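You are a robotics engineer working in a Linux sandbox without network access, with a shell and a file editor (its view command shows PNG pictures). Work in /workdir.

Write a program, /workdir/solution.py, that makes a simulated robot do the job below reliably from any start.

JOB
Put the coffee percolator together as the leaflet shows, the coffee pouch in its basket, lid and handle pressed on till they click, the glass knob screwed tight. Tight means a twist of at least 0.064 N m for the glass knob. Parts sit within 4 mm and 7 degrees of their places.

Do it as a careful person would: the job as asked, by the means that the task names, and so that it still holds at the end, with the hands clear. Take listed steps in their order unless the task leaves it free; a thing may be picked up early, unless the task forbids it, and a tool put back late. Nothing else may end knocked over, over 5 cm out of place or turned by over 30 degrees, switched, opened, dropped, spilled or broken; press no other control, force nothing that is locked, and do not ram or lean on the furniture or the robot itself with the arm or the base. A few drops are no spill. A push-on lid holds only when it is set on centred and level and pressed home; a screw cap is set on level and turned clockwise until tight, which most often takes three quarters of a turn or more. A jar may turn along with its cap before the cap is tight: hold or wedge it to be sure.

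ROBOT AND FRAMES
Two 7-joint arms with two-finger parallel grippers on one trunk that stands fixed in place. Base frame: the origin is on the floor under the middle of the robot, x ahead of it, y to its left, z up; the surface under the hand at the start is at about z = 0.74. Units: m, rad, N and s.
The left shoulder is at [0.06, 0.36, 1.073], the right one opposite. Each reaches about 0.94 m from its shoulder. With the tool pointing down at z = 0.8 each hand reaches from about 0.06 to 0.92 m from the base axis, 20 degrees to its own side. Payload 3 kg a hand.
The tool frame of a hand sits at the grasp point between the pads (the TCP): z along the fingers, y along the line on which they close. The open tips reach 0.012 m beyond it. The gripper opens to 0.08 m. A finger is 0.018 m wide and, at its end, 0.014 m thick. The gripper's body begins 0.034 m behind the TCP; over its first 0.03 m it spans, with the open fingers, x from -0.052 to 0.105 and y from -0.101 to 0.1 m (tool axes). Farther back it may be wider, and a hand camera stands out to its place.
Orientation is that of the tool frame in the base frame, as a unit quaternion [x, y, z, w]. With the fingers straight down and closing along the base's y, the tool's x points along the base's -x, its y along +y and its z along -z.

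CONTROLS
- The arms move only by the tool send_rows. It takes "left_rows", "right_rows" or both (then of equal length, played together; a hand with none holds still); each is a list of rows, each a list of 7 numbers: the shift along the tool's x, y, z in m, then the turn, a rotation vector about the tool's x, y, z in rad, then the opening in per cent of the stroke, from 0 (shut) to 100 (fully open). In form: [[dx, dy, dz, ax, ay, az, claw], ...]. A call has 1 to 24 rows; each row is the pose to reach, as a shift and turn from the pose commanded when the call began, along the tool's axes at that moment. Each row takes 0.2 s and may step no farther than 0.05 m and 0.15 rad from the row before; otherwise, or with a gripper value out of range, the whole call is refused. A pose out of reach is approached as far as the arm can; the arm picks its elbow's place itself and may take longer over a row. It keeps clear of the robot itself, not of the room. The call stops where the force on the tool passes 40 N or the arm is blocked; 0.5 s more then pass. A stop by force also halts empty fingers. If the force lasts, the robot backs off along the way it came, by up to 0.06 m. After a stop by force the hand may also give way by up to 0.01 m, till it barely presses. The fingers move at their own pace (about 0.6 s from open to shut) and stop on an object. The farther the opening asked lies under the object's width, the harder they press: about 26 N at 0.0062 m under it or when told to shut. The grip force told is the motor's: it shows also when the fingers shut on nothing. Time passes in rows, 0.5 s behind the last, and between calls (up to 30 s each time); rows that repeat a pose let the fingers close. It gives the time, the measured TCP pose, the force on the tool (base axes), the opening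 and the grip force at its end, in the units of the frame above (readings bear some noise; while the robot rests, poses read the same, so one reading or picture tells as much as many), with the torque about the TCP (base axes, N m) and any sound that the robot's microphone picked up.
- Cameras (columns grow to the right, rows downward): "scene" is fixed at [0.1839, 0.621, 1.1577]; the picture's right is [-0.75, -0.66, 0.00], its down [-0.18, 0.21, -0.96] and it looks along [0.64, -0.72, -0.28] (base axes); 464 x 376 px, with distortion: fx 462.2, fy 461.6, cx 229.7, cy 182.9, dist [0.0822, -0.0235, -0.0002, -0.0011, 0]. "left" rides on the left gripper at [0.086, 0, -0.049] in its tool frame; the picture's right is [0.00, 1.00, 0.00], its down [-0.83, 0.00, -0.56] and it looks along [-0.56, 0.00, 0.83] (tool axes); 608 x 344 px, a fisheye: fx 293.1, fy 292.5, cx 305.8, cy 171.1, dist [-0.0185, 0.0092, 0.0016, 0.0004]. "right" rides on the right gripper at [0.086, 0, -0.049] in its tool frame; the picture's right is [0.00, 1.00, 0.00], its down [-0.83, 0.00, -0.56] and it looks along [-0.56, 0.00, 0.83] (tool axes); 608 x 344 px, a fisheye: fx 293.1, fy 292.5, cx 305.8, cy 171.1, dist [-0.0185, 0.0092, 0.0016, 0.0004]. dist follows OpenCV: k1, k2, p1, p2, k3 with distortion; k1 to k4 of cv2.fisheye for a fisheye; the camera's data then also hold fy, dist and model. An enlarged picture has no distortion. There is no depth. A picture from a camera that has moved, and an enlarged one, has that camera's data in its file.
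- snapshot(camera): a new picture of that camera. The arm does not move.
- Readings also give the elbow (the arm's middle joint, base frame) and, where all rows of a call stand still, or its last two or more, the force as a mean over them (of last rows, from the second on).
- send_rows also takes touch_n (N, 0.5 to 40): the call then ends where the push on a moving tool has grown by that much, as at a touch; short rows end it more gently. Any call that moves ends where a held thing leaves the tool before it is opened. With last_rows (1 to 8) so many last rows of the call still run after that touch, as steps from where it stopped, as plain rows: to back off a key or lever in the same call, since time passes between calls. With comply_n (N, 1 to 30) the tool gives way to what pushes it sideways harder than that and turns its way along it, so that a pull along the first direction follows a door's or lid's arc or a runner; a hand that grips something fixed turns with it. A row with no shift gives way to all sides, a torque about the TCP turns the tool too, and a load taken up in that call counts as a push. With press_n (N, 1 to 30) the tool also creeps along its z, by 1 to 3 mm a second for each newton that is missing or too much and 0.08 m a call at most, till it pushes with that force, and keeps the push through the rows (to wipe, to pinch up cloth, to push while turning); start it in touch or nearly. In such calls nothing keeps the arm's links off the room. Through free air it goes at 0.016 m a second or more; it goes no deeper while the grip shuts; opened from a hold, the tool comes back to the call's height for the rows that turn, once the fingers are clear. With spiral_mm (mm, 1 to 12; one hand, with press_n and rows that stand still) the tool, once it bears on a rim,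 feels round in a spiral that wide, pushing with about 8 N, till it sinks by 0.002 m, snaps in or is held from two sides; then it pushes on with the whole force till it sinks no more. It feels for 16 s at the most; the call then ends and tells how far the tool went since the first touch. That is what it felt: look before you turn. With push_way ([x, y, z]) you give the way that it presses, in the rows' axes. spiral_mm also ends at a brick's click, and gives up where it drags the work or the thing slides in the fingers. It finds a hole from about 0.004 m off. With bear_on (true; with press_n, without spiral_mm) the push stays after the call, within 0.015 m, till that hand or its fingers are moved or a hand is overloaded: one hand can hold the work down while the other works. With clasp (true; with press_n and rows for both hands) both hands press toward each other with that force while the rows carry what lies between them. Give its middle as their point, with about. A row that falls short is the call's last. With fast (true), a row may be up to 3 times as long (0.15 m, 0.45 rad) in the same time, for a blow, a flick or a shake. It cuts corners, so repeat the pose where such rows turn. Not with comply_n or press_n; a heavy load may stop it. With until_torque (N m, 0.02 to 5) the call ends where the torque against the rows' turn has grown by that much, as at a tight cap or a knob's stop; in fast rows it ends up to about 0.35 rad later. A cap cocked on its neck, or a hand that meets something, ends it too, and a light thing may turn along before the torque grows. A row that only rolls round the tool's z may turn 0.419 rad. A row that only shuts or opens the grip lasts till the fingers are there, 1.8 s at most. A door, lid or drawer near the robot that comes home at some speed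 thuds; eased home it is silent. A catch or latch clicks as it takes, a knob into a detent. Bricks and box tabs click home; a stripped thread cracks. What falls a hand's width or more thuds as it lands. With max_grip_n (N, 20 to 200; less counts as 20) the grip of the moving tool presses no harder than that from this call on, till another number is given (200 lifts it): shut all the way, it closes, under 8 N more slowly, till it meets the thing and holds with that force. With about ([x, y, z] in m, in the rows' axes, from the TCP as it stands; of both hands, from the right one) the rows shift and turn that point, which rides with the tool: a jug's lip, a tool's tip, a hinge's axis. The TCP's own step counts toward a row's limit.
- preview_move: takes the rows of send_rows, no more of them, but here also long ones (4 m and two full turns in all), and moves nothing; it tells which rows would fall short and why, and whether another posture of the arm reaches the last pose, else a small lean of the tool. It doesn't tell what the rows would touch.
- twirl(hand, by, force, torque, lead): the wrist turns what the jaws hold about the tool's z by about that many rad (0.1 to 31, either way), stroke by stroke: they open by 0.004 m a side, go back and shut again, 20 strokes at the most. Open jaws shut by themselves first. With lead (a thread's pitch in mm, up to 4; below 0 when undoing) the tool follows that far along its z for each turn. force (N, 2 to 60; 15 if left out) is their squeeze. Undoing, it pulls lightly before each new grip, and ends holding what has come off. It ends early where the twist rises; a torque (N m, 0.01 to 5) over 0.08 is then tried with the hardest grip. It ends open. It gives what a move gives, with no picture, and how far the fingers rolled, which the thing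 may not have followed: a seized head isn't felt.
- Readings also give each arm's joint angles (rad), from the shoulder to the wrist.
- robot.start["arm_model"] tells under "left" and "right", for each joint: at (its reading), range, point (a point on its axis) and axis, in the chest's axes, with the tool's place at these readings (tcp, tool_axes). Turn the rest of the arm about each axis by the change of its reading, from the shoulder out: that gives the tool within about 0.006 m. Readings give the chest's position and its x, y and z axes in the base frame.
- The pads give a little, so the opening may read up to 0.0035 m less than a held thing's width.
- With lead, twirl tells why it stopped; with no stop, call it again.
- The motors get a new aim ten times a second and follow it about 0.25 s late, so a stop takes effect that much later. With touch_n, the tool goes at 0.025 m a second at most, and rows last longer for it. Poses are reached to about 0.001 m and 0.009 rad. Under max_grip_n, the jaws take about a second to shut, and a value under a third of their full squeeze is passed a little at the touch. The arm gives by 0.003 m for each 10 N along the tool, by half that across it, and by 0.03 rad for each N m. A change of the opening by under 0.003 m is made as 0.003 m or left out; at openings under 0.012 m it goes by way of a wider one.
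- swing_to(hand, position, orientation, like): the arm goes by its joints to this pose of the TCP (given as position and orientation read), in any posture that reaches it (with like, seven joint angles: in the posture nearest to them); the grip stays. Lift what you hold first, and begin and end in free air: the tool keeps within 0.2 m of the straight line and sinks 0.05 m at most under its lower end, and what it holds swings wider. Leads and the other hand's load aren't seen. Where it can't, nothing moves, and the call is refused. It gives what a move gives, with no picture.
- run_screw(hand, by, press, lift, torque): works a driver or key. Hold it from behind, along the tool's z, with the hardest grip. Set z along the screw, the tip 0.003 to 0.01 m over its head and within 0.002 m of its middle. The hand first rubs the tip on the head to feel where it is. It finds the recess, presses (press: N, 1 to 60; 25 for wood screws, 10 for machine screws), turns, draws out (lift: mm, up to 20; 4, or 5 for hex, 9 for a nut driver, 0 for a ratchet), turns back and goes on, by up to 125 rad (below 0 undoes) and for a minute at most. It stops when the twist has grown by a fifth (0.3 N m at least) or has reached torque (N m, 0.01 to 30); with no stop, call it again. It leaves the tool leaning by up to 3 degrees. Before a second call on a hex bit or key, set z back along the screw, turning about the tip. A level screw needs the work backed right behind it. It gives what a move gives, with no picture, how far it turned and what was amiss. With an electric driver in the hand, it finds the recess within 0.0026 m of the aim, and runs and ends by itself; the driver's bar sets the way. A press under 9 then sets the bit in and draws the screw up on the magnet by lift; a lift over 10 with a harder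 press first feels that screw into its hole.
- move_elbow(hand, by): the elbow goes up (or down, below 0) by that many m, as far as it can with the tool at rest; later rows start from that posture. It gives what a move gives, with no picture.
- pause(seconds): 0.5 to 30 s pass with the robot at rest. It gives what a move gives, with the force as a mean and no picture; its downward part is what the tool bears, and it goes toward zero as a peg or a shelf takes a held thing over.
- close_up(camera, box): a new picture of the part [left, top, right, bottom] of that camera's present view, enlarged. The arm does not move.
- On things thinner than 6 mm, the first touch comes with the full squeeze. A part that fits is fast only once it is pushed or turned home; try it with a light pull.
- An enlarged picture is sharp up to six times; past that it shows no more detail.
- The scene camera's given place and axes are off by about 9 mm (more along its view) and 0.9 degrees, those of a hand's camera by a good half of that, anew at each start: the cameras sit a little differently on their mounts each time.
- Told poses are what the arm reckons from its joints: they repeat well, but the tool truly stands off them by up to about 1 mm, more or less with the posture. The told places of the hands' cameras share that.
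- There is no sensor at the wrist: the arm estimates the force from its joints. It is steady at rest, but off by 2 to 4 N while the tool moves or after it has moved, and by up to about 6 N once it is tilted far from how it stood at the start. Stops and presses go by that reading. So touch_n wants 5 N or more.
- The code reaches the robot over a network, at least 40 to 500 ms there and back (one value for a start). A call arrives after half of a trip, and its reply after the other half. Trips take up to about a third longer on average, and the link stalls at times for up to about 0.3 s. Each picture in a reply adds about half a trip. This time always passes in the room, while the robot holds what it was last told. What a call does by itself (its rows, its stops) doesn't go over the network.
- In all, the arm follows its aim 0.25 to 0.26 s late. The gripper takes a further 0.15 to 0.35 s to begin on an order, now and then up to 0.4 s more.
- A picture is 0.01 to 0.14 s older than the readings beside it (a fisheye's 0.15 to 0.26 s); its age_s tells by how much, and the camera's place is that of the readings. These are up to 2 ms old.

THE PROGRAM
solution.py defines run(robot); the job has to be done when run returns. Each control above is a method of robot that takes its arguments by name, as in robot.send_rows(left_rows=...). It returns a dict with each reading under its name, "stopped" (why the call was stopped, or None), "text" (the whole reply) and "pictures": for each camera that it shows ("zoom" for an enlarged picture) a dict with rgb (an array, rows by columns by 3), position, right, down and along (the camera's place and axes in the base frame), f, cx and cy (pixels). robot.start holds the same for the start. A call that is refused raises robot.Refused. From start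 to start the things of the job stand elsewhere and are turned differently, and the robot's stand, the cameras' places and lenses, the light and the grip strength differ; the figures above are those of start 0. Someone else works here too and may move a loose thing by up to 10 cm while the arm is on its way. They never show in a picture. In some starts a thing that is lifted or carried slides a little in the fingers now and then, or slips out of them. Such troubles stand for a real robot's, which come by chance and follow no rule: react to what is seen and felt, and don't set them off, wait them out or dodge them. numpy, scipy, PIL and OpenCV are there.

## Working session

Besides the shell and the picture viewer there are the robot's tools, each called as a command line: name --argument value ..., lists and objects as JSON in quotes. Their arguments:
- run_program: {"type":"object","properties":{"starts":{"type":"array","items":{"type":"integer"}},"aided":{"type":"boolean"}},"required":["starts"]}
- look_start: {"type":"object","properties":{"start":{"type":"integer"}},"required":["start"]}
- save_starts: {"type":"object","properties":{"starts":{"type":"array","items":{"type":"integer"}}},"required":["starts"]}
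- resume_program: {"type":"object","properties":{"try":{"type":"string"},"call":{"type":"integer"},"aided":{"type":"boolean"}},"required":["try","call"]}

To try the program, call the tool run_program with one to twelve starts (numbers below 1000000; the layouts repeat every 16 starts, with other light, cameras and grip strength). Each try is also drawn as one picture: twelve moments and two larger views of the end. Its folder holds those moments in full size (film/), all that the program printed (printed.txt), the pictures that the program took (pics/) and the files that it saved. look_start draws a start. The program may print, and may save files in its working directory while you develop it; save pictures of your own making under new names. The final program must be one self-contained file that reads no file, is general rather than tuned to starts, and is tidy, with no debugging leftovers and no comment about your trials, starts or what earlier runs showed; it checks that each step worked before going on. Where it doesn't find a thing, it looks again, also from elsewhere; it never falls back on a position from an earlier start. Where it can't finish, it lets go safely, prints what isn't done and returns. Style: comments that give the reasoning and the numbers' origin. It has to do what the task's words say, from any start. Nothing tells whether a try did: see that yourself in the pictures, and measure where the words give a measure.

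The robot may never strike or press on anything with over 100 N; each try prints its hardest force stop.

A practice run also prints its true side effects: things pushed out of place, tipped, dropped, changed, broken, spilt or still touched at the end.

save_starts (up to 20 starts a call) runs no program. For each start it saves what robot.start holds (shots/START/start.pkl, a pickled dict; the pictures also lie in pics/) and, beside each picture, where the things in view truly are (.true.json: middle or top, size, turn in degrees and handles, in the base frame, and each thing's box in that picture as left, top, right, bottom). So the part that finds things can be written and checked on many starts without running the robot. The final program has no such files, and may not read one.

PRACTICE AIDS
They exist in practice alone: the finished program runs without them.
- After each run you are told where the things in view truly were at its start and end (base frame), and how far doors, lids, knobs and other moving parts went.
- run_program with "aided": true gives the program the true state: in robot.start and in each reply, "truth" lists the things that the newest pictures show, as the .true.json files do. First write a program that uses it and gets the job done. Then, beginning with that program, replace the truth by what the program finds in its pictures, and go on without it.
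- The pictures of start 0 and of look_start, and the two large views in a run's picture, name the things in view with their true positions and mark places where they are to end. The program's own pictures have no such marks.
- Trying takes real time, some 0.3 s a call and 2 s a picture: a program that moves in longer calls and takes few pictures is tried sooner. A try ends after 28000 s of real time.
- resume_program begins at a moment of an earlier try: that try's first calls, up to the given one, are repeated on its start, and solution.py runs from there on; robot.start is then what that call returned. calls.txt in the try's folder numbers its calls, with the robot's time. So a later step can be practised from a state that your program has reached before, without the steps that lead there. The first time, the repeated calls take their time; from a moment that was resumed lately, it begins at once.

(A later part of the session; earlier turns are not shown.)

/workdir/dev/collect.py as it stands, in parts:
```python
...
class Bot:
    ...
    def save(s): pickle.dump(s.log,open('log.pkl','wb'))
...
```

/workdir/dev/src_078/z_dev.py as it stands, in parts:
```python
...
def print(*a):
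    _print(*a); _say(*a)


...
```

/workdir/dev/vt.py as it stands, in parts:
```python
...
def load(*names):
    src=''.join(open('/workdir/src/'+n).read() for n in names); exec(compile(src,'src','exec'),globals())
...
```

```bash
cd /workdir && sed -n 1420,1880p solution.py
```

```text
            screens = [other.shape.screen(table.seat(other)) for other in (POT, *table.fitted) if other is not part]
            # A rough part's height shows only as a shift, and so does the handle's, seen end on.
            rise, lean = (0.0, 0.0) if part in (*ROUGH, HANDLE) else (6 * MM, 0.05)
            view = arm.look(part.shape.surface(seat), 0.012)
            found = locate([view], part.shape, seat, (5 * MM, 5 * MM, rise), lean, screens)
            # After a click there is no doubt that it is there. The 7 degrees and 4 mm are the task's.
            if (found.match > (SEEN if self.clicked() else SEATED) and found.axis[2] > np.cos(np.radians(7))
                    and np.linalg.norm(middle(part, found) - middle(part, seat)) < 4 * MM):
                return True
        return False

    # -- taking and setting down

    def pick(self, part, relay=True):
        """Take the part in the best way there is, and tell which that was. Without relay, any
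        direct grasp is preferred."""
        for _ in range(5):
            if part not in self.table.places:
                raise Mishap(f"the {part.name} is nowhere to be seen")
            grasp = self.table.grasp(part, relay=relay) or self.table.grasp(part)
            if not grasp:
                self.make_room(part)
                continue
            arm, guess = grasp.arm, self.table.places[part]
            hover = arm.within_reach(grasp.pose.moved(HOVER * UP), 0.005)
            self.go(arm, hover)
            arm.set_jaws(grasp.opening)
            self.descend(arm, hover.position[2])
            place = self.find(arm, part)
            # The plan holds as long as the part lies within its margins.
            if (np.linalg.norm(middle(part, place) - middle(part, guess)) < 4 * MM
                    and np.linalg.norm(place.axis - guess.axis) * part.shape.height < 5 * MM):
                break
        else:
            raise Mishap(f"the {part.name} doesn't keep still")
        spin = wrap(bearing(place.axis) - bearing(guess.axis)) if place.lies() else 0.0
        pose = replace(grasp.pose, yaw=grasp.pose.yaw + spin).putting(grasp.pose.inward(guess.foot), place.foot)
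        arm.settle(pose.moved(0.045 * UP), 0.8 * MM)
        self.descend(arm, pose.position[2])
        if place.lies():  # flat pads turn it square to themselves
            way = pose.yaw if heading(pose.yaw) @ place.axis > 0 else pose.yaw + np.pi
            axis = sloping(way, np.arcsin(place.axis[2]))
            along = (pose.position - place.foot) @ place.axis
            self.table.places[part] = place = Place(place.along(along) - along * axis, axis)
        arm.grip(part, place, self.table.skin(part), self.table.handhold(part).width)
        del self.table.places[part]
        return grasp

    def set_down(self, arm, model, wish, *tests):
        """Put the held part, with the hand as in the model pose, on the free spot nearest to the
        wished one that passes the first test that any spot passes."""
        part, table = arm.part, self.table
        berth = next(filter(None, (table.berth(arm, model, wish, test) for test in tests)), None)
        if not berth:
            raise Mishap(f"there is no room to set the {part.name} down")
        self.go(arm, berth)
        arm.settle(replace(berth, position=at_height(berth.position, arm.pose.position[2])), MM)
        arm.feel(berth.position[2] - MM)
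        if arm.pose.position[2] > berth.position[2] + 0.02:
            raise Mishap(f"something is under the {part.name}")
        after = table.after(arm, arm.pose)
        table.places, table.yaw = after.places, after.yaw
        arm.release()
        arm.rise(0.05)

    def move_aside(self, things, test):
        """Move the first of these things that can be put where the table passes the test, and
        leave as much room round the pot as there is. Tells whether one could be."""
        table = self.table
        for thing in things:
            def passes(after):
                return test(after) and after.grasp(thing)

            if table.movable(thing, passes):
                arm = self.pick(thing).arm
                self.set_down(arm, arm.taken, BETWEEN if thing is POT else arm.taken.position,
                              *(lambda after, room=room: after.room() > room and passes(after) for room in ROOMS))
                return True
        return False

    def rake(self, part):
        """Draw the part in with the stem's foot, slowly, so that it neither tips nor rolls away."""
        table, arm = self.table, self.pick(STEM, relay=False).arm

        def plan():
            stroke = table.stroke(arm, part)
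            if not stroke:
                raise Mishap(f"the stem doesn't get behind the {part.name}")
            return stroke

        self.go(arm, plan()[0])
        self.find(arm, part)
        self.measure_load(arm)
        start, end = plan()
        arm.settle(replace(start, position=at_height(start.position, arm.pose.position[2])), MM)
        self.descend(arm, start.position[2])
        arm.follow([end], 4 * MM)
        table.places[part] = table.places[part].moved(end.position - start.position)
        arm.rise(0.07)
        self.set_down(arm, arm.taken, arm.taken.position, lambda after: after.grasp(STEM))

    def unblock(self, part, opens, hands=any):
        """Move a loose part or, failing that, the pot, such that the table passes the test opens
        and that all hands, or any, still work at the pot. Tells whether one could be."""
        table = self.table
        others = [other for other in (*STEPS, POT) if other is not part and other in table.places]
        return self.move_aside([other for other in others if opens(table.without(other))],
                               lambda after: after.served(hands) and opens(after))

    def make_room(self, part):
        """For a part that no hand gets at: move what keeps the hands from it. If it is too far
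        off for them, rake it in, or move what keeps the rake from it, or bring the stem over to
        the hand that is near enough. If it is caught between the pot and another part, move that
        part now and the pot the next time round."""
        table = self.table

        def rakes(after):
            return after.rakes(part)

        def free_but_for_pot(after):
            return part is POT or after.without(POT).grasp(part)

        if not any(self.unblock(part, lambda after: after.grasp(part, limit), hands)
                   for hands, limit in ((all, 2 * RELAY), (all, np.inf), (any, np.inf))):
            strokes = STEM in table.places and any(table.stroke(arm, part) for arm in self.arms)
            if rakes(table):
                self.rake(part)
            elif not (self.unblock(part, rakes) or strokes and self.move_aside([STEM], rakes)
                      or not free_but_for_pot(table) and self.unblock(part, free_but_for_pot)):
                table.duds.append((part, table.places[part]))
                raise Mishap(f"no hand gets at the {part.name}")
        self.search(part)

    def place_pot(self):
        """Bring the pot to where both hands work at it, if need be after clearing the parts from
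        there. Tells whether it was moved."""
        while not self.table.served():
            if self.move_aside([POT], Table.served):
                return True
            crowd = self.table.crowd()
            if not self.move_aside(crowd, lambda after: len(after.crowd()) < len(crowd)):
                break
        return False

    def clear_sweep(self):
        """The pot turns with the knob, and its bracket would catch a handle that lies within
        0.12 m of its axis. Tells whether something was moved."""
        return (self.table.without(KNOB).room() < 0.12
                and self.move_aside([HANDLE, POT], lambda after: after.served() and after.without(KNOB).room() > 0.13))

    def relay(self, grasp, *fallbacks):
        """Set the held part down such that it can go on to the pot: within reach, and standing
        or, if it is the handle, lying. Where there is no such spot, one that passes a fallback
        test will do."""
        arm, part, model = grasp.arm, grasp.arm.part, grasp.arm.taken
        if part is HANDLE and not arm.held().lies():
            model = replace(model, tilt=-1.1)  # so steep that it lies down when it is let go
        elif grasp.direct and part is not HANDLE and arm.held().lies():
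            model = arm.upright(model.position, model.yaw)
        tests = [lambda after, limit=limit: after.grasp(part, limit, relay=False) for limit in LIMITS]
        self.set_down(arm, model, grasp.pose.position, *tests, *fallbacks)

    def draw_in(self, part):
        """Bring a far part within easy reach."""
        if self.place_pot():
            self.search(part)
        if part in self.table.outliers():
            self.relay(self.pick(part), lambda after: part not in after.outliers() and after.grasp(part),
                       lambda after: True)

    def fetch(self, part):
        """Get the part into a hand that can fit it. One that is far off or hemmed in is first
        taken with a leaning hand and set down within reach; one that has fallen is stood up."""
        for moves in range(5):
            grasp = self.pick(part, relay=moves < 2)
            if grasp.direct and grasp.arm.held().lies() == (part is HANDLE):
                return grasp.arm
            self.relay(grasp)
        raise Mishap(f"the {part.name} doesn't come within reach")

    def regrip(self, arm, part, place, yaw):
        """Take hold of a part that is on the pot: the handle with a level hand."""
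        pose = Pose(place.along(part.grip), yaw, -np.pi / 2 if part is HANDLE else 0.0)
        before = pose.moved(-0.04 * pose.axes[:, 2])
        self.go(arm, before)
        arm.set_jaws(gape(part.width))
        arm.settle(before, 0.8 * MM)
        arm.send(arm.pose.way_to(pose, 4 * MM), touch_n=8)
        arm.grip(part, place, part.shape.surface(place), part.width)

    # -- fitting

    def aim(self, arm):
        """Measure the held part and what it goes onto from one pose, and give the point for its
        foot. Whatever error the camera has left is then the same for both."""
        part, table = arm.part, self.table
        # Held 35 mm off the pot's axis, the widest part just leaves the stem's tip in sight. That
        # is on the side that it comes from: nothing is carried across the open pot.
        side = bearing(arm.taken.position - table.places[POT].foot)
        yaw = self.yaw_at_pot(arm, side, spare=5 if part is KNOB else 0)
        top = table.skin(POT)[:, 2].max()
        self.go(arm, arm.upright(at_height(table.places[POT].foot, top + 0.027) + 0.035 * heading(yaw), yaw))
        arm.rest()
        self.measure_load(arm)
        screens = [part.shape.screen(arm.held())]
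        pot = self.find_pot(arm.look(table.places[POT].foot + RIM, 0.012), screens)
        if part in (STEM, LID, KNOB):
            return pot.along(part.seat)
        stem = Place(pot.along(STEM.seat), UP)
        view = arm.look(np.array([stem.along(STEM.shape.height - k) for k in (0, 0.015)]), 0.01)
        stem = locate([view], STEM.shape, stem, (4 * MM, 4 * MM, 0), screens=[below(stem.foot[2] + 0.125), *screens])
        if stem.match < SEEN:
            raise Mishap("the stem doesn't stand in the middle of the pot")
        return stem.along(part.seat - STEM.seat)

    def lower(self, arm, seat, entry, end, step=3 * MM):
        """Bring the held part's foot exactly over the seat, just over the height at which it
        enters, and feel down to the end. Gives how high over the seat it stopped."""
        yaw = arm.pose.yaw
        arm.follow([arm.upright(at_height(seat, max(arm.held().foot[2], seat[2] + entry + 0.012)), yaw)], 0.01)
        arm.settle(arm.upright(seat + (entry + 2.5 * MM) * UP, yaw), 0.3 * MM)
        arm.feel(arm.upright(seat + end * UP, yaw).position[2], step=step)
        return arm.held().foot[2] - seat[2]

    def thread(self, arm):
        """The stem into the pot, or a part down the stem."""
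        part = arm.part
        entry = (POT.shape.height if part is STEM else STEM.seat + STEM.shape.height) - part.seat
        for _ in range(4):
            seat = self.aim(arm)
            # The spring is let go before the palm meets the stem, the pouch before the fingers
            # meet the rim. Both are well on the stem by then, and slide down the last 4 or 5 cm.
            over_rim = POT.shape.height + TIPS + 1.5 * MM - part.seat - arm.hold.foot[2]
            end = {SPRING: 0.04, POUCH: over_rim}.get(part, -MM)
            # What has gone 7 mm past the tip is on the stem: no bore's mouth is that deep.
            if self.lower(arm, seat, entry, end) < entry - 7 * MM:
                arm.release()
                return
            arm.rise(0.02)
        raise Mishap(f"the {part.name} doesn't go in")

    def press_home(self, arm):
        """Push down in small steps till it clicks. The catches take about 18 N."""
        if not self.clicked():
            arm.feel(arm.pose.position[2] - 0.04, force=26, step=MM)
        return self.clicked()

    def put_lid(self, arm):
        """Level into the pot's mouth, and home."""
        for _ in range(4):
            left = self.lower(arm, self.aim(arm), POT.shape.height - LID.seat, -2 * MM, MM)
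            # On its catch it stands 1 mm high; cocked on the rim, 4 mm or more.
            if self.clicked() or left < 2.8 * MM and self.press_home(arm):
                arm.release()
                return
            arm.rise(0.02)
        raise Mishap("the lid doesn't click home")

    def put_knob(self, arm):
        """Into the lid's neck, with a first stroke so that the thread has taken."""
        entry = LID.seat + LID.shape.height - KNOB.seat
        for _ in range(4):
            # On the thread it stands 4 mm high; on the neck's edge, 6 mm.
            if self.lower(arm, self.aim(arm), entry, 0.0, MM) < entry + 3 * MM:
                self.twist(arm, STROKE / 2)
                return
            arm.rise(0.02)
        raise Mishap("the knob doesn't go into the lid")

    def twist(self, arm, angle):
        """One clockwise stroke about the pot's axis, under a push of 10 N."""
        axis = at_height(self.table.places[POT].foot, arm.pose.position[2])
        arm.send([replace(arm.pose, yaw=arm.pose.yaw - spin).putting(arm.pose.inward(axis), axis)
                  for spin in np.linspace(0, angle, 22)[1:]], press_n=10)
        arm.release()
        arm.rise(0.04)

    def screw(self, arm):
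        """The torque reading wanders by more than the 0.064 N m that the task asks for, so the
        pot is the gauge: pushed with 10 N, it takes over 0.2 N m to turn it on the table. The
        knob is tight once it is all the way down and the pot turns along, and that also brings
        the pin round. The thread has a turn and a half of 3 mm each."""
        table, before, tight = self.table, None, False
        start = arm.yaws(table.places[POT].foot).mean() + STROKE / 2
        for _ in range(14):
            self.go(arm, Pose(at_height(table.places[POT].foot, OVER_POT), start))
            arm.rest()
            view = arm.look(table.places[POT].foot + ring(0.1, 0.09, 12), 0.005)
            pot = self.find_pot(view)
            table.yaw = pot_yaw([view], pot)
            knob = locate([arm.look(KNOB.shape.surface(table.seat(KNOB)), 0.01)], KNOB.shape,
                          Place(pot.along(KNOB.seat + 2 * MM), UP), (0, 0, 5 * MM),
                          screens=[LID.shape.screen(table.seat(LID))])
            if knob.match < 0.7:
                raise Mishap("the knob is not on the lid")
            down = knob.foot[2] - pot.foot[2] < KNOB.seat + 1.5 * MM
            tight = down and (tight or before is not None and abs(wrap(table.yaw - before)) > 0.3)
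            if tight and abs(wrap(table.yaw - HANDLE_YAW)) < 0.4:
                return
            before = table.yaw
            self.regrip(arm, KNOB, knob, start)
            self.twist(arm, min(STROKE, (table.yaw - HANDLE_YAW) % (2 * np.pi)) if tight else STROKE)
        raise Mishap("the knob doesn't get tight")

    def hold_pot(self):
        """The pin stands outside the pot's foot, so the push on the handle would tip the pot.
        The left hand bears on the lid's far side with shut fingers, 38 mm out, where it is
        16 mm high under them."""
        arm, table = self.left, self.table
        yaw = self.yaw_at_pot(arm, table.yaw)

        def touch():
            return Pose(table.seat(LID).along(0.016 + TIPS) - 0.038 * heading(yaw), yaw)

        if arm.spare_reach(touch().moved(HOVER * UP)) < 0.005:
            return
        arm.follow(table.route(arm, touch().moved(HOVER * UP)))
        arm.set_jaws(0.0)
        self.find_pot(arm.look(table.places[POT].foot + RIM, 0.012))
        arm.settle(touch().moved(0.02 * UP), MM)
        arm.feel(touch().position[2] - 4 * MM, step=2 * MM)
        arm.send([arm.pose] * 8, press_n=12, bear_on=True)

    def before_pin(self, arm, yaw):
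        """From 13 cm back and 45 mm up, the camera sees the pin over the top of the handle."""
        return arm.upright(self.table.seat(HANDLE).along(0.045) + 0.13 * heading(yaw), yaw)

    def find_pin(self, arm, yaw):
        """It takes two views, 8 cm apart, to tell how far off the thin pin is."""
        table, views = self.table, []
        seat = table.seat(HANDLE)
        for aside in (0.04, -0.04):
            arm.follow([self.before_pin(arm, yaw).moved(aside * heading(yaw + np.pi / 2))], 0.02)
            arm.rest()
            views.append(arm.look(PIN.surface(seat), 0.016))
        pin = locate(views, PIN, seat, (0.015, 0.015, MM))
        if pin.match < SEEN:
            raise Mishap("the pin is not where it was seen")
        table.yaw = bearing(pin.foot - table.places[POT].foot)
        return pin.foot

    def handle_yaw(self):
        """The level hand fits the handle from up to 45 degrees off the way the pin faces."""
        return self.table.yaw + np.clip(wrap(HANDLE_YAW - self.table.yaw), -0.8, 0.8)

    def put_handle(self, arm):
        """With the hand level, down onto the pin."""
        yaw = self.handle_yaw()
        self.go(arm, self.before_pin(arm, yaw))
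        self.hold_pot()
        for _ in range(3):
            pin = self.find_pin(arm, yaw)
            self.measure_load(arm)
            # If it hasn't gone 6 mm down the pin, it stands on top of it and has to feel round.
            if self.lower(arm, pin, PIN.height, 0.0, 2 * MM) > PIN.height - 6 * MM:
                arm.send([arm.pose] * 4, press_n=12, spiral_mm=4, push_way=(-arm.hold.axis).tolist())
            if arm.held().foot[2] - pin[2] < PIN.height - 6 * MM:
                break
            arm.rise(pin[2] + 0.045 - arm.held().foot[2])
        else:
            raise Mishap("the handle doesn't go onto the pin")
        # The smooth wood slides in the grip at about 20 N, so the shut fingers press on its top.
        over = arm.pose.moved((HANDLE.shape.height + arm.hold.foot[0] + 0.02) * UP)
        arm.release()
        if not self.clicked():
            arm.follow([over], 0.02)
            arm.set_jaws(0.0)
            self.press_home(arm)
        arm.follow([over, over.moved(0.06 * heading(yaw))], 0.02)
        if not self.clicked():
            raise Mishap("the handle doesn't click home")

    # -- the steps

    def prepare(self, pot):
        """Calibrate the cameras on the pot, and bring it to where both hands work at it."""
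        near, far = self.by_nearness()
        if not near.calibrated:
            self.calibrate(near)
        self.place_pot()
        if not far.calibrated:
            self.calibrate(far)
        self.search(pot, *STEPS)  # with the calibrated cameras, and every part, lest one pass for a stranger
        self.table.strangers = Relief(self.table.walls, 0.0)

    def fit(self, part):
        """Bring the part into its place, going on from wherever an earlier try has left it."""
        table, arm = self.table, self.by_nearness()[0]
        if part not in table.fitted:
            if self.place_pot():
                self.search(part)
            if part is KNOB and self.clear_sweep():
                self.search(part)
            arm = self.fetch(part)
        elif part in (LID, HANDLE) and not self.clicked():  # it only dropped into place
            arm, yaw = (self.right, self.handle_yaw()) if part is HANDLE else (arm, arm.pose.yaw)
            self.regrip(arm, part, table.seat(part), yaw)
            table.fitted.remove(part)
        if arm.part:
            {LID: self.put_lid, KNOB: self.put_knob, HANDLE: self.put_handle}.get(part, self.thread)(arm)
            table.fitted.append(part)
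        if part is KNOB:
            self.screw(arm)
        if not self.is_seated(arm, part):
            raise Mishap(f"the {part.name} doesn't sit in its place")

    def clear_off(self):
        """Empty the hands and park them."""
        for arm in self.arms:
            try:
                if arm.part:
                    self.set_down(arm, arm.taken, arm.taken.position, lambda after: True)
            except Mishap:  # it is gone, or it rests on something: more moves would only drag it
                arm.part = None
            # Shut jaws open only a little, since they may be inside the basket or the pot.
            width = arm.width + 0.008 if arm.opening == 0 else arm.width
            arm.set_jaws(np.clip(width, 0.03, 0.08))
        for arm in self.arms:
            self.park(arm)

    def step(self, action, part):
        """Do something with a part. After a mishap all is looked at anew, since what was known
        may be the cause. Tells whether it is done."""
        self.left.clicked = self.right.clicked = False
        for tries in range(12):
            try:
                self.clear_off()
                if tries or not self.table.sure_of(part):
                    self.search(part)
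                if tries and action == self.fit and not self.table.sure_of(part):
                    self.look_in_pot(part)
                action(part)
                return True
            except self.troubles as trouble:
                print(f"Trouble: {trouble}.")
        return False

    def withdraw(self):
        """Leave the hands empty and clear, whatever has happened."""
        for _ in range(3):
            try:
                return self.clear_off()
            except self.troubles as trouble:
                print(f"Trouble: {trouble}.")

    def run(self):
        left = list(STEPS)
        if self.step(self.prepare, POT):
            # The far parts come first: only while the stem is loose is there a rake for them.
            for part in self.table.outliers():
                self.step(self.draw_in, part)
            while left and self.step(self.fit, left[0]):
                del left[0]
        self.withdraw()
        print(f"Not fitted: {', '.join(part.name for part in left)}." if left else "The percolator is put together.")


def run(robot):
    Job(robot).run()
```

```bash
cd /workdir && sed -n 200,228p runs/080_start354/calls.txt | cut -c1-260; ls runs/080_start354/pics | grep png | tr '\n' ' ' | cut -c1-3000
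```

```text
200 433.5 s send_rows
201 434.3 s send_rows
202 438.1 s send_rows
203 439.0 s swing_to
204 444.4 s send_rows
205 445.2 s send_rows
206 446.2 s send_rows
207 447.3 s pause
208 447.4 s close_up
209 448.8 s send_rows
210 451.7 s send_rows
211 452.9 s send_rows
212 457.3 s send_rows
213 458.4 s pause
214 458.5 s close_up
215 459.5 s close_up
216 461.2 s send_rows
217 462.2 s send_rows
218 463.0 s send_rows
219 468.4 s send_rows
220 469.6 s send_rows
221 470.4 s send_rows
222 475.8 s send_rows
223 478.6 s send_rows
224 479.8 s swing_to
225 484.0 s send_rows
226 485.1 s pause
227 485.2 s close_up
228 489.1 s send_rows
000_left.png 000_right.png 000_scene.png 011_zoom.png 015_zoom.png 023_zoom.png 027_zoom.png 032_zoom.png 036_zoom.png 039_zoom.png 043_zoom.png 047_zoom.png 051_zoom.png 055_zoom.png 060_zoom.png 079_zoom.png 083_zoom.png 086_zoom.png 090_zoom.png 093_zoom.png 097_zoom.png 100_zoom.png 105_zoom.png 108_zoom.png 115_zoom.png 119_zoom.png 130_zoom.png 137_zoom.png 138_zoom.png 151_zoom.png 155_zoom.png 162_zoom.png 165_zoom.png 173_zoom.png 185_zoom.png 188_zoom.png 195_zoom.png 198_zoom.png 206_zoom.png 221_zoom.png 225_zoom.png 231_zoom.png 234_zoom.png 244_zoom.png 251_zoom.png 252_zoom.png 265_zoom.png 268_zoom.png 274_zoom.png 277_zoom.png 283_zoom.png 286_zoom.png 291_zoom.png 294_zoom.png 301_zoom.png 304_zoom.png 310_zoom.png 313_zoom.png 318_zoom.png 319_zoom.png 323_zoom.png 324_zoom.png 332_zoom.png 335_zoom.png 342_zoom.png 345_zoom.png 350_zoom.png 354_zoom.png 359_zoom.png 362_zoom.png 368_zoom.png 371_zoom.png 377_zoom.png 380_zoom.png 385_zoom.png 386_zoom.png 390_zoom.png 391_zoom.png 399_zoom.png 402_zoom.png 409_zoom.png 412_zoom.png 417_zoom.png 420_zoom.png 425_zoom.png 429_zoom.png 434_zoom.png 437_zoom.png 444_zoom.png 447_zoom.png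 451_zoom.png 452_zoom.png 457_zoom.png 458_zoom.png 466_zoom.png 469_zoom.png 475_zoom.png 478_zoom.png 484_zoom.png 487_zoom.png 492_zoom.png 495_zoom.png 501_zoom.png 504_zoom.png 510_zoom.png 513_zoom.png 518_zoom.png 519_zoom.png 523_zoom.png 524_zoom.png 532_zoom.png 535_zoom.png 541_zoom.png 544_zoom.png 550_zoom.png 553_zoom.png 558_zoom.png 561_zoom.png 566_zoom.png 569_zoom.png 576_zoom.png 579_zoom.png 583_zoom.png 584_zoom.png 588_zoom.png 589_zoom.png 599_zoom.png 606_zoom.png 609_zoom.png 615_zoom.png 618_zoom.png 623_zoom.png 627_zoom.png 632_zoom.png 635_zoom.png 640_zoom.png 643_zoom.png 649_zoom.png 652_zoom.png 657_zoom.png 658_zoom.png 662_zoom.png 663_zoom.png 671_zoom.png 674_zoom.png 680_zoom.png 683_zoom.png 688_zoom.png 691_zoom.png 697_zoom.png 700_zoom.png 705_zoom.png 708_zoom.png 714_zoom.png 717_zoom.png 722_zoom.png 723_zoom.png 727_zoom.png 728_zoom.png 736_zoom.png 744_zoom.png 747_zoom.png 753_zoom.png 756_zoom.png 761_zoom.png 765_zoom.png 770_zoom.png 773_zoom.png 778_zoom.png 781_zoom.png 787_zoom.png 790_zoom.png 795_zoom.png 796_zoom.png 800_zoom.png 801_zoom.png 809_zoom.png 812_zoom.png 818_zoom.png 821_zoom.png 826_zoom.png 829_zoom.png 834_zoom.png 837_zoom.png 843_zoom.png 846_zoom.png 852_zoom.png 855_zoom.png 859_zoom.png 860_zoom.png 864_zoom.png 865_zoom.png 873_zoom.png 876_zoom.png 883_zoom.png 886_zoom.png 891_zoom.png 894_zoom.png 899_zoom.png 902_zoom.png 907_zoom.png 910_zoom.png 916_zoom.png 919_zoom.png 924_zoom.png 925_zoom.png 929_zoom.png 930_zoom.png 938_zoom.png 941_zoom.png 947_zoom.png 950_zoom.png 955_zoom.png 958_zoom.png 963_zoom.png 966_zoom.png 972_zoom.png 975_zoom.png 981_zoom.png 984_zoom.png 988_zoom.png 989_zoom.png 993_zoom.png 994_zoom.png 
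```

```bash
cd /workdir && cat > /tmp/m.py <<'E'
import sys
from PIL import Image, ImageDraw
run=sys.argv[1]; ns=sys.argv[2:]
W=320
cols=4
im=Image.new('RGB',(W*cols,W*((len(ns)+cols-1)//cols)))
for i,n in enumerate(ns):
    p=Image.open(f'runs/{run}/pics/{int(n):03d}_zoom.png').convert('RGB'); p.thumbnail((W,W))
    ImageDraw.Draw(p).text((3,3),n,fill='yellow')
    im.paste(p,(i%cols*W,i//cols*W))
im.save('/tmp/a.png')
E
python3 /tmp/m.py 080_start354 130 137 138 155 173 188 206 225 244 251 252 268 318 319 323 324; sed -n 100,122p runs/080_start354/calls.txt | tr '\n' ';'
```

```text
100 202.0 s swing_to;101 216.2 s send_rows;102 217.6 s send_rows;103 219.0 s send_rows;104 220.1 s pause;105 220.2 s close_up;106 221.6 s send_rows;107 224.8 s send_rows;108 225.9 s send_rows;109 229.8 s send_rows;110 230.9 s pause;111 230.9 s close_up;112 231.4 s close_up;113 234.1 s send_rows;114 236.1 s send_rows;115 239.7 s send_rows;116 241.1 s send_rows;117 244.3 s send_rows;118 245.1 s send_rows;119 246.6 s send_rows;120 247.7 s send_rows;121 248.9 s send_rows;122 253.7 s send_rows;
```

View /tmp/a.png

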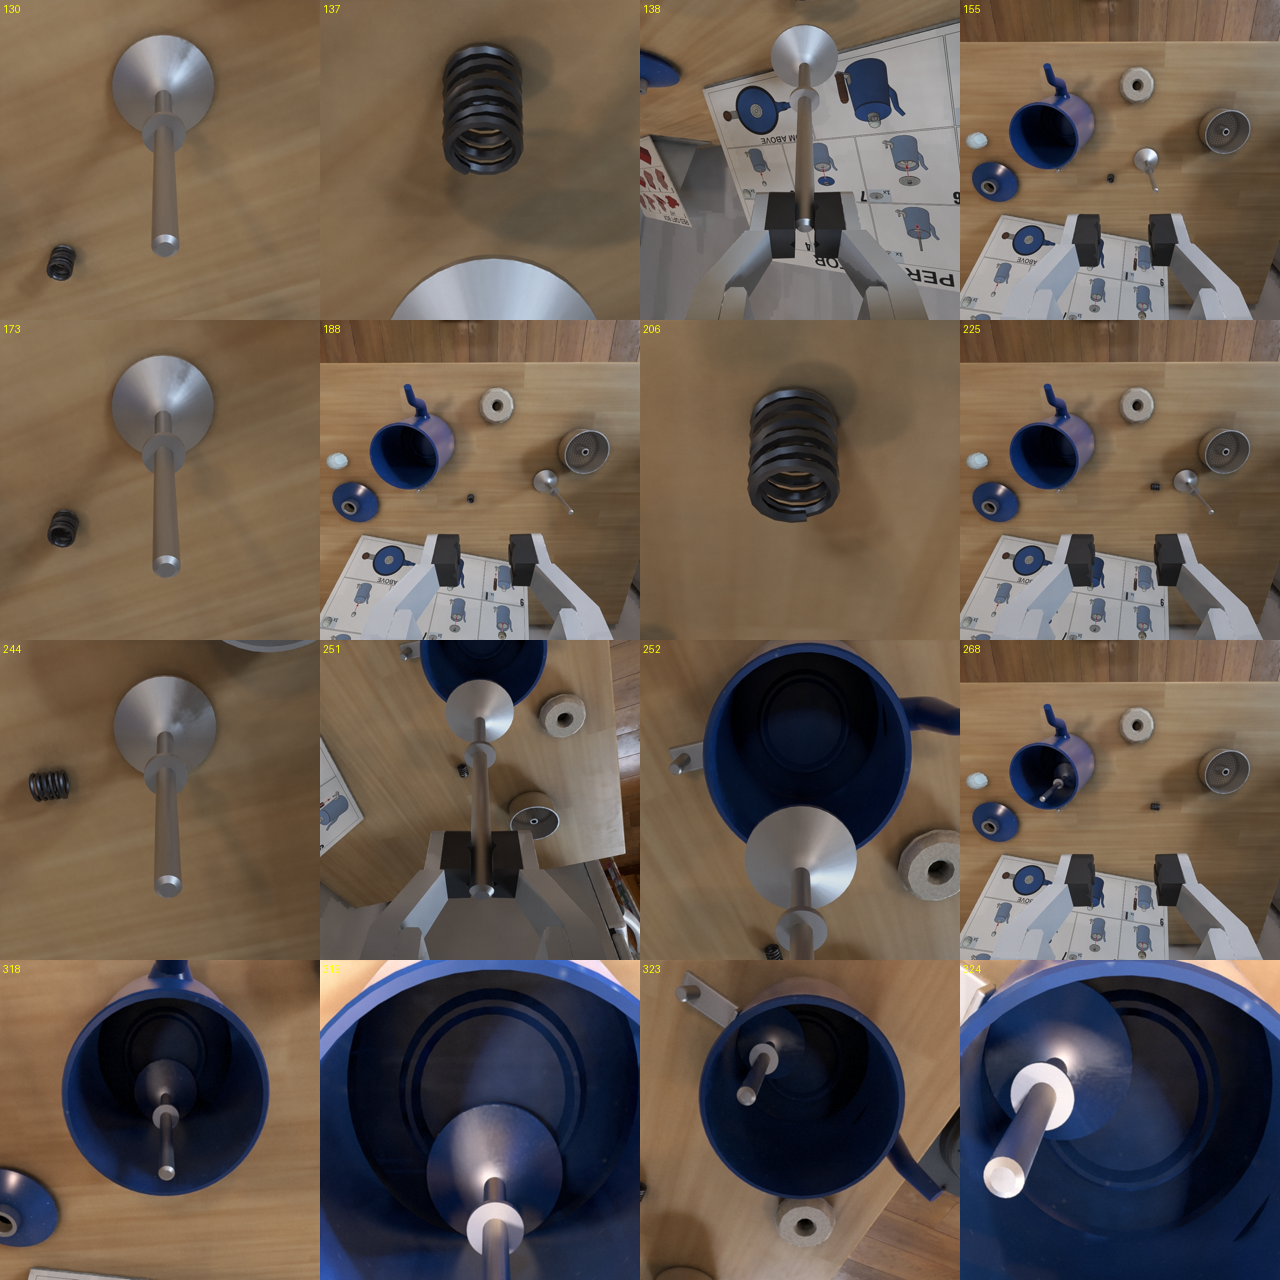

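```bash
cd /workdir && cat dev/timeline.py | head -30; python3 dev/timeline.py 080_start350 0 545 2>&1 | cut -c1-190 | awk '{print}' | sed -n 1,140p | grep -n "" | cut -c1-200 | tail -120
```

```text
import json,glob,re,sys
run=sys.argv[1]; lo,hi=int(sys.argv[2]),int(sys.argv[3])
calls=[l.split() for l in open(f'runs/{run}/calls.txt')]
pics=iter(sorted(glob.glob(f'runs/{run}/pics/*_zoom.json')))
last=0; line=''
for c in calls:
    n=int(c[0]); t=float(c[1])
    s=f"{c[3][:2]}{n}({t-last:.1f})"; last=t
    if c[3]=='close_up':
        f=next(pics); d=json.load(open(f))
        if lo<=n<=hi: print(line,' => ',n,f[-13:-10],[round(x,3) for x in d['position']], round(d['f'])); 
        line=''
    elif c[3]!='pause': line+=' '+s
if hi>=n: print(line)
1: se1(1.3) se2(0.9) se3(4.3) sw4(1.1) se5(3.5) sw6(1.0) se7(4.2)  =>  9 012 [0.599, 0.271, 1.158] 386
2: se10(4.1)  =>  12 016 [0.6, 0.04, 1.157] 386
3: se13(5.6) se14(1.3) sw15(1.0) se16(4.9)  =>  18 024 [0.599, -0.191, 1.157] 386
4: se19(4.1)  =>  21 028 [0.599, -0.421, 1.158] 386
5: se22(12.1) se23(1.3)  =>  25 033 [0.649, -0.02, 1.087] 950
6: se26(2.8)  =>  28 037 [0.698, -0.125, 1.088] 946
7: se29(2.8)  =>  31 041 [0.69, -0.065, 0.998] 590
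8: se32(4.6)  =>  34 045 [0.799, -0.139, 1.028] 776
9: se35(4.6)  =>  37 049 [0.853, -0.02, 0.998] 576
10: se38(3.0)  =>  40 052 [0.844, -0.035, 1.087] 832
11: se41(4.6)  =>  43 056 [0.776, -0.118, 1.088] 910
12: se44(10.1) se45(1.3) se46(1.7)  =>  48 062 [0.67, -0.046, 0.986] 459
13: se49(1.4) se50(2.5) se51(0.9) se52(1.3) se53(5.5) se54(2.3) sw55(0.9) se56(4.3)  =>  58 075 [0.599, 0.271, 1.158] 386
14: se59(4.0)  =>  61 079 [0.6, 0.041, 1.159] 386
15: se62(5.6) se63(1.3) sw64(1.0) se65(4.9)  =>  67 086 [0.599, -0.19, 1.158] 386
16: se68(4.0)  =>  70 090 [0.6, -0.421, 1.157] 386
17: se71(12.5) se72(1.1)  =>  74 095 [0.654, -0.142, 0.985] 458
18: se75(1.4) se76(3.1) se77(1.3) se78(2.7) se79(0.9) se80(1.4) se81(1.3) se82(1.3) se83(5.5) se84(1.9) sw85(0.9) se86(5.5) se87(1.2)  =>  89 113 [0.603, 0.111, 1.089] 879
19: se90(2.9)  =>  92 116 [0.541, 0.006, 1.087] 878
20: se93(2.9)  =>  95 119 [0.572, 0.059, 0.998] 583
21: se96(4.7)  =>  98 123 [0.686, 0.123, 1.028] 788
22: se99(4.7)  =>  101 126 [0.731, -0.003, 0.998] 574
23: se102(3.1)  =>  104 130 [0.759, -0.007, 1.088] 1004
24: se105(4.6)  =>  107 133 [0.676, 0.095, 1.088] 896
25: se108(10.2) se109(1.4)  =>  111 138 [0.598, 0.271, 1.157] 386
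26: se112(4.0)  =>  114 141 [0.598, 0.04, 1.158] 386
27: se115(5.6) se116(1.3) sw117(0.9) se118(4.9)  =>  120 148 [0.599, -0.191, 1.158] 386
28: se121(4.0)  =>  123 152 [0.597, -0.42, 1.158] 386
29: se124(8.4) se125(1.1) se126(3.9) sw127(0.9) se128(5.5) se129(2.3) se130(1.5)  =>  132 162 [0.763, 0.288, 0.871] 1723
30: se133(1.5) se134(3.1) se135(1.3) se136(2.0) se137(0.9) se138(1.3) se139(1.1) se140(1.3) se141(0.9) se142(0.8) se143(5.5) se144(2.5) sw145(1.0) se146(5.5) se147(2.9) se148(1.3)  =>  150 182 
31: se151(1.6) se152(3.4) se153(1.2) se154(3.7)  =>  156 189 [0.662, 0.063, 1.085] 488
32:  =>  157 190 [0.662, 0.063, 1.085] 805
33: se158(1.9) se159(1.1) se160(0.9) se161(0.9) se162(5.5) se163(5.1) se164(1.7) se165(3.0)  =>  167 201 [0.662, 0.069, 1.036] 627
34:  =>  168 202 [0.662, 0.069, 1.036] 1373
35: se169(1.5) se170(0.9) se171(5.5) se172(2.0) sw173(1.3) se174(5.5) se175(2.3) se176(0.9)  =>  178 213 [0.74, 0.293, 0.872] 1723
36: se179(1.6) se180(3.0) se181(1.3) se182(5.0)  =>  184 220 [0.622, -0.029, 0.975] 1057
37:  =>  185 221 [0.622, -0.029, 0.975] 393
38:  =>  186 222 [0.622, -0.029, 0.975] 2268
39: se187(2.1) se188(1.1) se189(0.9) se190(0.9) se191(0.9) se192(0.9) se193(0.9) se194(0.8) se195(3.7) se196(1.1) se197(3.3)  =>  199 236 [0.618, -0.034, 1.038] 636
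40:  =>  200 237 [0.618, -0.034, 1.038] 2268
41: se201(1.2) se202(0.8) se203(5.5) se204(1.6) sw205(1.5) se206(5.5) se207(1.1) se208(1.4)  =>  210 248 [0.588, 0.188, 0.889] 682
42: se211(1.7) se212(3.0) se213(1.3) se214(4.0)  =>  216 254 [0.633, -0.035, 0.994] 393
43:  =>  217 255 [0.633, -0.035, 0.994] 458
44:  =>  218 256 [0.633, -0.035, 0.994] 2268
45: se219(2.0) se220(1.1) se221(0.9) se222(0.9) se223(0.9) se224(0.8) se225(1.0) se226(0.9) se227(5.0) se228(1.3) se229(3.3)  =>  231 270 [0.624, -0.068, 1.038] 712
46:  =>  232 271 [0.624, -0.068, 1.038] 1004
47: se233(1.4) se234(0.9) se235(5.5) se236(1.7) sw237(1.3) se238(5.5) se239(2.3) se240(1.5)  =>  242 282 [0.726, 0.198, 0.875] 946
48: se243(1.5) se244(3.1) se245(2.9) se246(4.3)  =>  248 289 [0.612, -0.021, 0.979] 560
49:  =>  249 290 [0.612, -0.021, 0.979] 395
50:  =>  250 291 [0.612, -0.021, 0.979] 2268
51: se251(2.0) se252(1.0) se253(0.9) se254(0.9) se255(0.9) se256(0.9) se257(0.9) se258(0.9) se259(1.7) se260(1.1) se261(2.8)  =>  263 304 [0.586, -0.046, 1.038] 718
52:  =>  264 305 [0.586, -0.046, 1.038] 1451
53: se265(1.4) se266(0.9) se267(5.6) se268(1.7) sw269(1.4) se270(5.5) se271(1.1) se272(1.4)  =>  274 316 [0.621, -0.318, 0.875] 744
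54: se275(1.4) se276(3.1) se277(1.5) se278(5.1)  =>  280 322 [0.631, 0.061, 0.978] 446
55:  =>  281 323 [0.631, 0.061, 0.978] 397
56:  =>  282 324 [0.631, 0.061, 0.978] 2268
57: se283(2.1) se284(0.9) se285(0.9) se286(0.9) se287(0.9) se288(2.5) se289(1.1) se290(3.0)  =>  292 335 [0.621, 0.095, 1.038] 716
58:  =>  293 336 [0.621, 0.095, 1.038] 956
59: se294(1.4) se295(0.9) se296(5.5) se297(1.9) sw298(1.6) se299(5.6) se300(1.7) se301(1.0)  =>  303 347 [0.753, -0.342, 0.892] 684
60: se304(1.6) se305(0.9) se306(0.9) se307(3.1) se308(1.3) se309(5.5) se310(0.9)  =>  312 356 [0.619, 0.056, 0.994] 421
61:  =>  313 357 [0.619, 0.056, 0.994] 464
62: se314(1.8) se315(1.1) se316(0.9) se317(0.8) se318(1.0) se319(1.0) se320(0.9) se321(3.0) se322(4.6) se323(1.1) se324(2.7)  =>  326 371 [0.601, 0.087, 1.037] 720
63:  =>  327 372 [0.601, 0.087, 1.037] 784
64: se328(1.4) se329(0.9) se330(5.5) se331(1.9) sw332(1.6) se333(5.3) se334(0.9)  =>  336 381 [0.612, -0.448, 0.878] 1330
65: se337(1.3) se338(3.1) se339(1.8) se340(5.5) se341(5.3)  =>  343 389 [0.681, 0.05, 0.998] 826
66:  =>  344 390 [0.681, 0.05, 0.998] 474
67: se345(1.8) se346(1.1) se347(0.9) se348(0.9) se349(0.9) se350(0.8) se351(0.9) se352(0.9) se353(2.6) se354(4.9) se355(1.7) se356(1.3) se357(0.9) se358(2.2)  =>  360 406 [0.718, -0.035, 1.037]
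68:  =>  361 407 [0.718, -0.035, 1.037] 1592
69: se362(2.1) se363(0.9) se364(0.9) se365(2.7) se366(1.6) se367(4.9) se368(1.7) se369(1.3) se370(0.9) se371(5.5) se372(1.7)  =>  374 421 [0.719, -0.036, 1.038] 557
70:  =>  375 422 [0.719, -0.036, 1.038] 1592
71: se376(2.2) se377(0.9) se378(0.9) se379(2.7) se380(1.6) se381(4.9) se382(2.1) se383(1.3) se384(0.9) se385(5.5) se386(1.7)  =>  388 436 [0.719, -0.035, 1.038] 554
72:  =>  389 437 [0.719, -0.035, 1.038] 1592
73: se390(2.1) se391(0.9) se392(0.9) se393(2.9) se394(2.0) se395(4.9) se396(1.7) se397(1.3) se398(0.9) se399(5.5) se400(1.7)  =>  402 450 [0.719, -0.034, 1.038] 554
74:  =>  403 451 [0.719, -0.034, 1.038] 1590
75: se404(2.1) se405(0.9) se406(0.9) se407(2.7) se408(1.8) se409(4.9) se410(1.7) se411(1.3) se412(0.8) se413(5.6) se414(1.6)  =>  416 465 [0.72, -0.035, 1.037] 557
76:  =>  417 466 [0.72, -0.035, 1.037] 1590
77: se418(2.1) se419(0.9) se420(0.9) se421(2.7) se422(1.9) se423(4.8) se424(1.8) se425(1.3) se426(0.9) se427(5.5) se428(1.9)  =>  430 480 [0.723, -0.034, 1.038] 557
78:  =>  431 481 [0.723, -0.034, 1.038] 1575
79: se432(2.2) se433(0.9) se434(0.9) se435(2.7) se436(1.7) se437(4.9) se438(1.6) se439(1.3) se440(0.9) se441(5.5) se442(1.9)  =>  444 494 [0.725, -0.034, 1.039] 557
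80:  =>  445 495 [0.725, -0.034, 1.039] 1590
81: se446(2.2) se447(0.9) se448(0.9) se449(2.7) se450(1.3) se451(4.8) se452(1.8) se453(1.3) se454(0.8) se455(3.1)  =>  457 508 [0.727, -0.035, 1.038] 557
82:  =>  458 509 [0.727, -0.035, 1.038] 1605
83: se459(2.2)  =>  461 512 [0.734, -0.026, 1.037] 715
84:  =>  462 513 [0.734, -0.026, 1.037] 1490
85: se463(1.3) se464(0.8) se465(5.6) se466(2.4) sw467(1.2) se468(5.5) se469(1.5) se470(1.1)  =>  472 523 [0.709, -0.368, 0.872] 778
86: se473(2.0) se474(0.9) se475(3.1) se476(1.8) se477(2.6) se478(0.9) se479(1.3) se480(5.5) se481(1.7) sw482(1.0) se483(4.3)  =>  485 537 [0.6, 0.271, 1.158] 386
87: se486(4.0)  =>  488 540 [0.599, 0.04, 1.157] 386
88: se489(5.6) se490(1.4) sw491(0.9) se492(5.1)  =>  494 546 [0.598, -0.191, 1.158] 386
89: se495(4.0)  =>  497 549 [0.6, -0.42, 1.158] 386
90: se498(8.9) se499(1.3)  =>  501 554 [0.686, -0.298, 0.872] 781
91: se502(2.1) se503(3.1) se504(1.8) se505(5.5) se506(2.2) se507(5.6) se508(1.3) se509(3.1)  =>  510 563 [0.69, 0.135, 1.017] 745
92: se511(1.6) se512(3.6) se513(2.3) se514(1.1)  =>  516 569 [0.63, -0.25, 0.967] 2268
93: se517(1.6)  =>  519 572 [0.553, -0.23, 0.966] 2268
94:  =>  520 573 [0.553, -0.23, 0.966] 663
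95: se521(4.3) se522(0.9) se523(0.9) se524(0.9) se525(0.9) se526(3.9) se527(1.7) se528(1.3) se529(1.8) se530(4.9) se531(1.7) se532(5.4) se533(2.1) sw534(1.0) se535(5.6) se536(5.5) se537(2.8)  =
96:  =>  540 594 [0.617, -0.152, 1.037] 1738
97: se541(2.1) se542(2.0) se543(5.5) se544(1.1) sw545(1.9)
```

```bash
cd /workdir && python3 /tmp/m.py 080_start350 016 062 079 095; python3 - <<'E'
import json
for n in (62,95):
    d=json.load(open(f'/workdir/runs/080_start350/pics/{n:03d}_zoom.json')); print(n,d['position'],d['along'])
E
```

```text
62 [0.6696, -0.0463, 0.9859] [0.5163, -0.2257, -0.8261]
95 [0.6538, -0.1419, 0.985] [0.5305, 0.1932, -0.8255]
```

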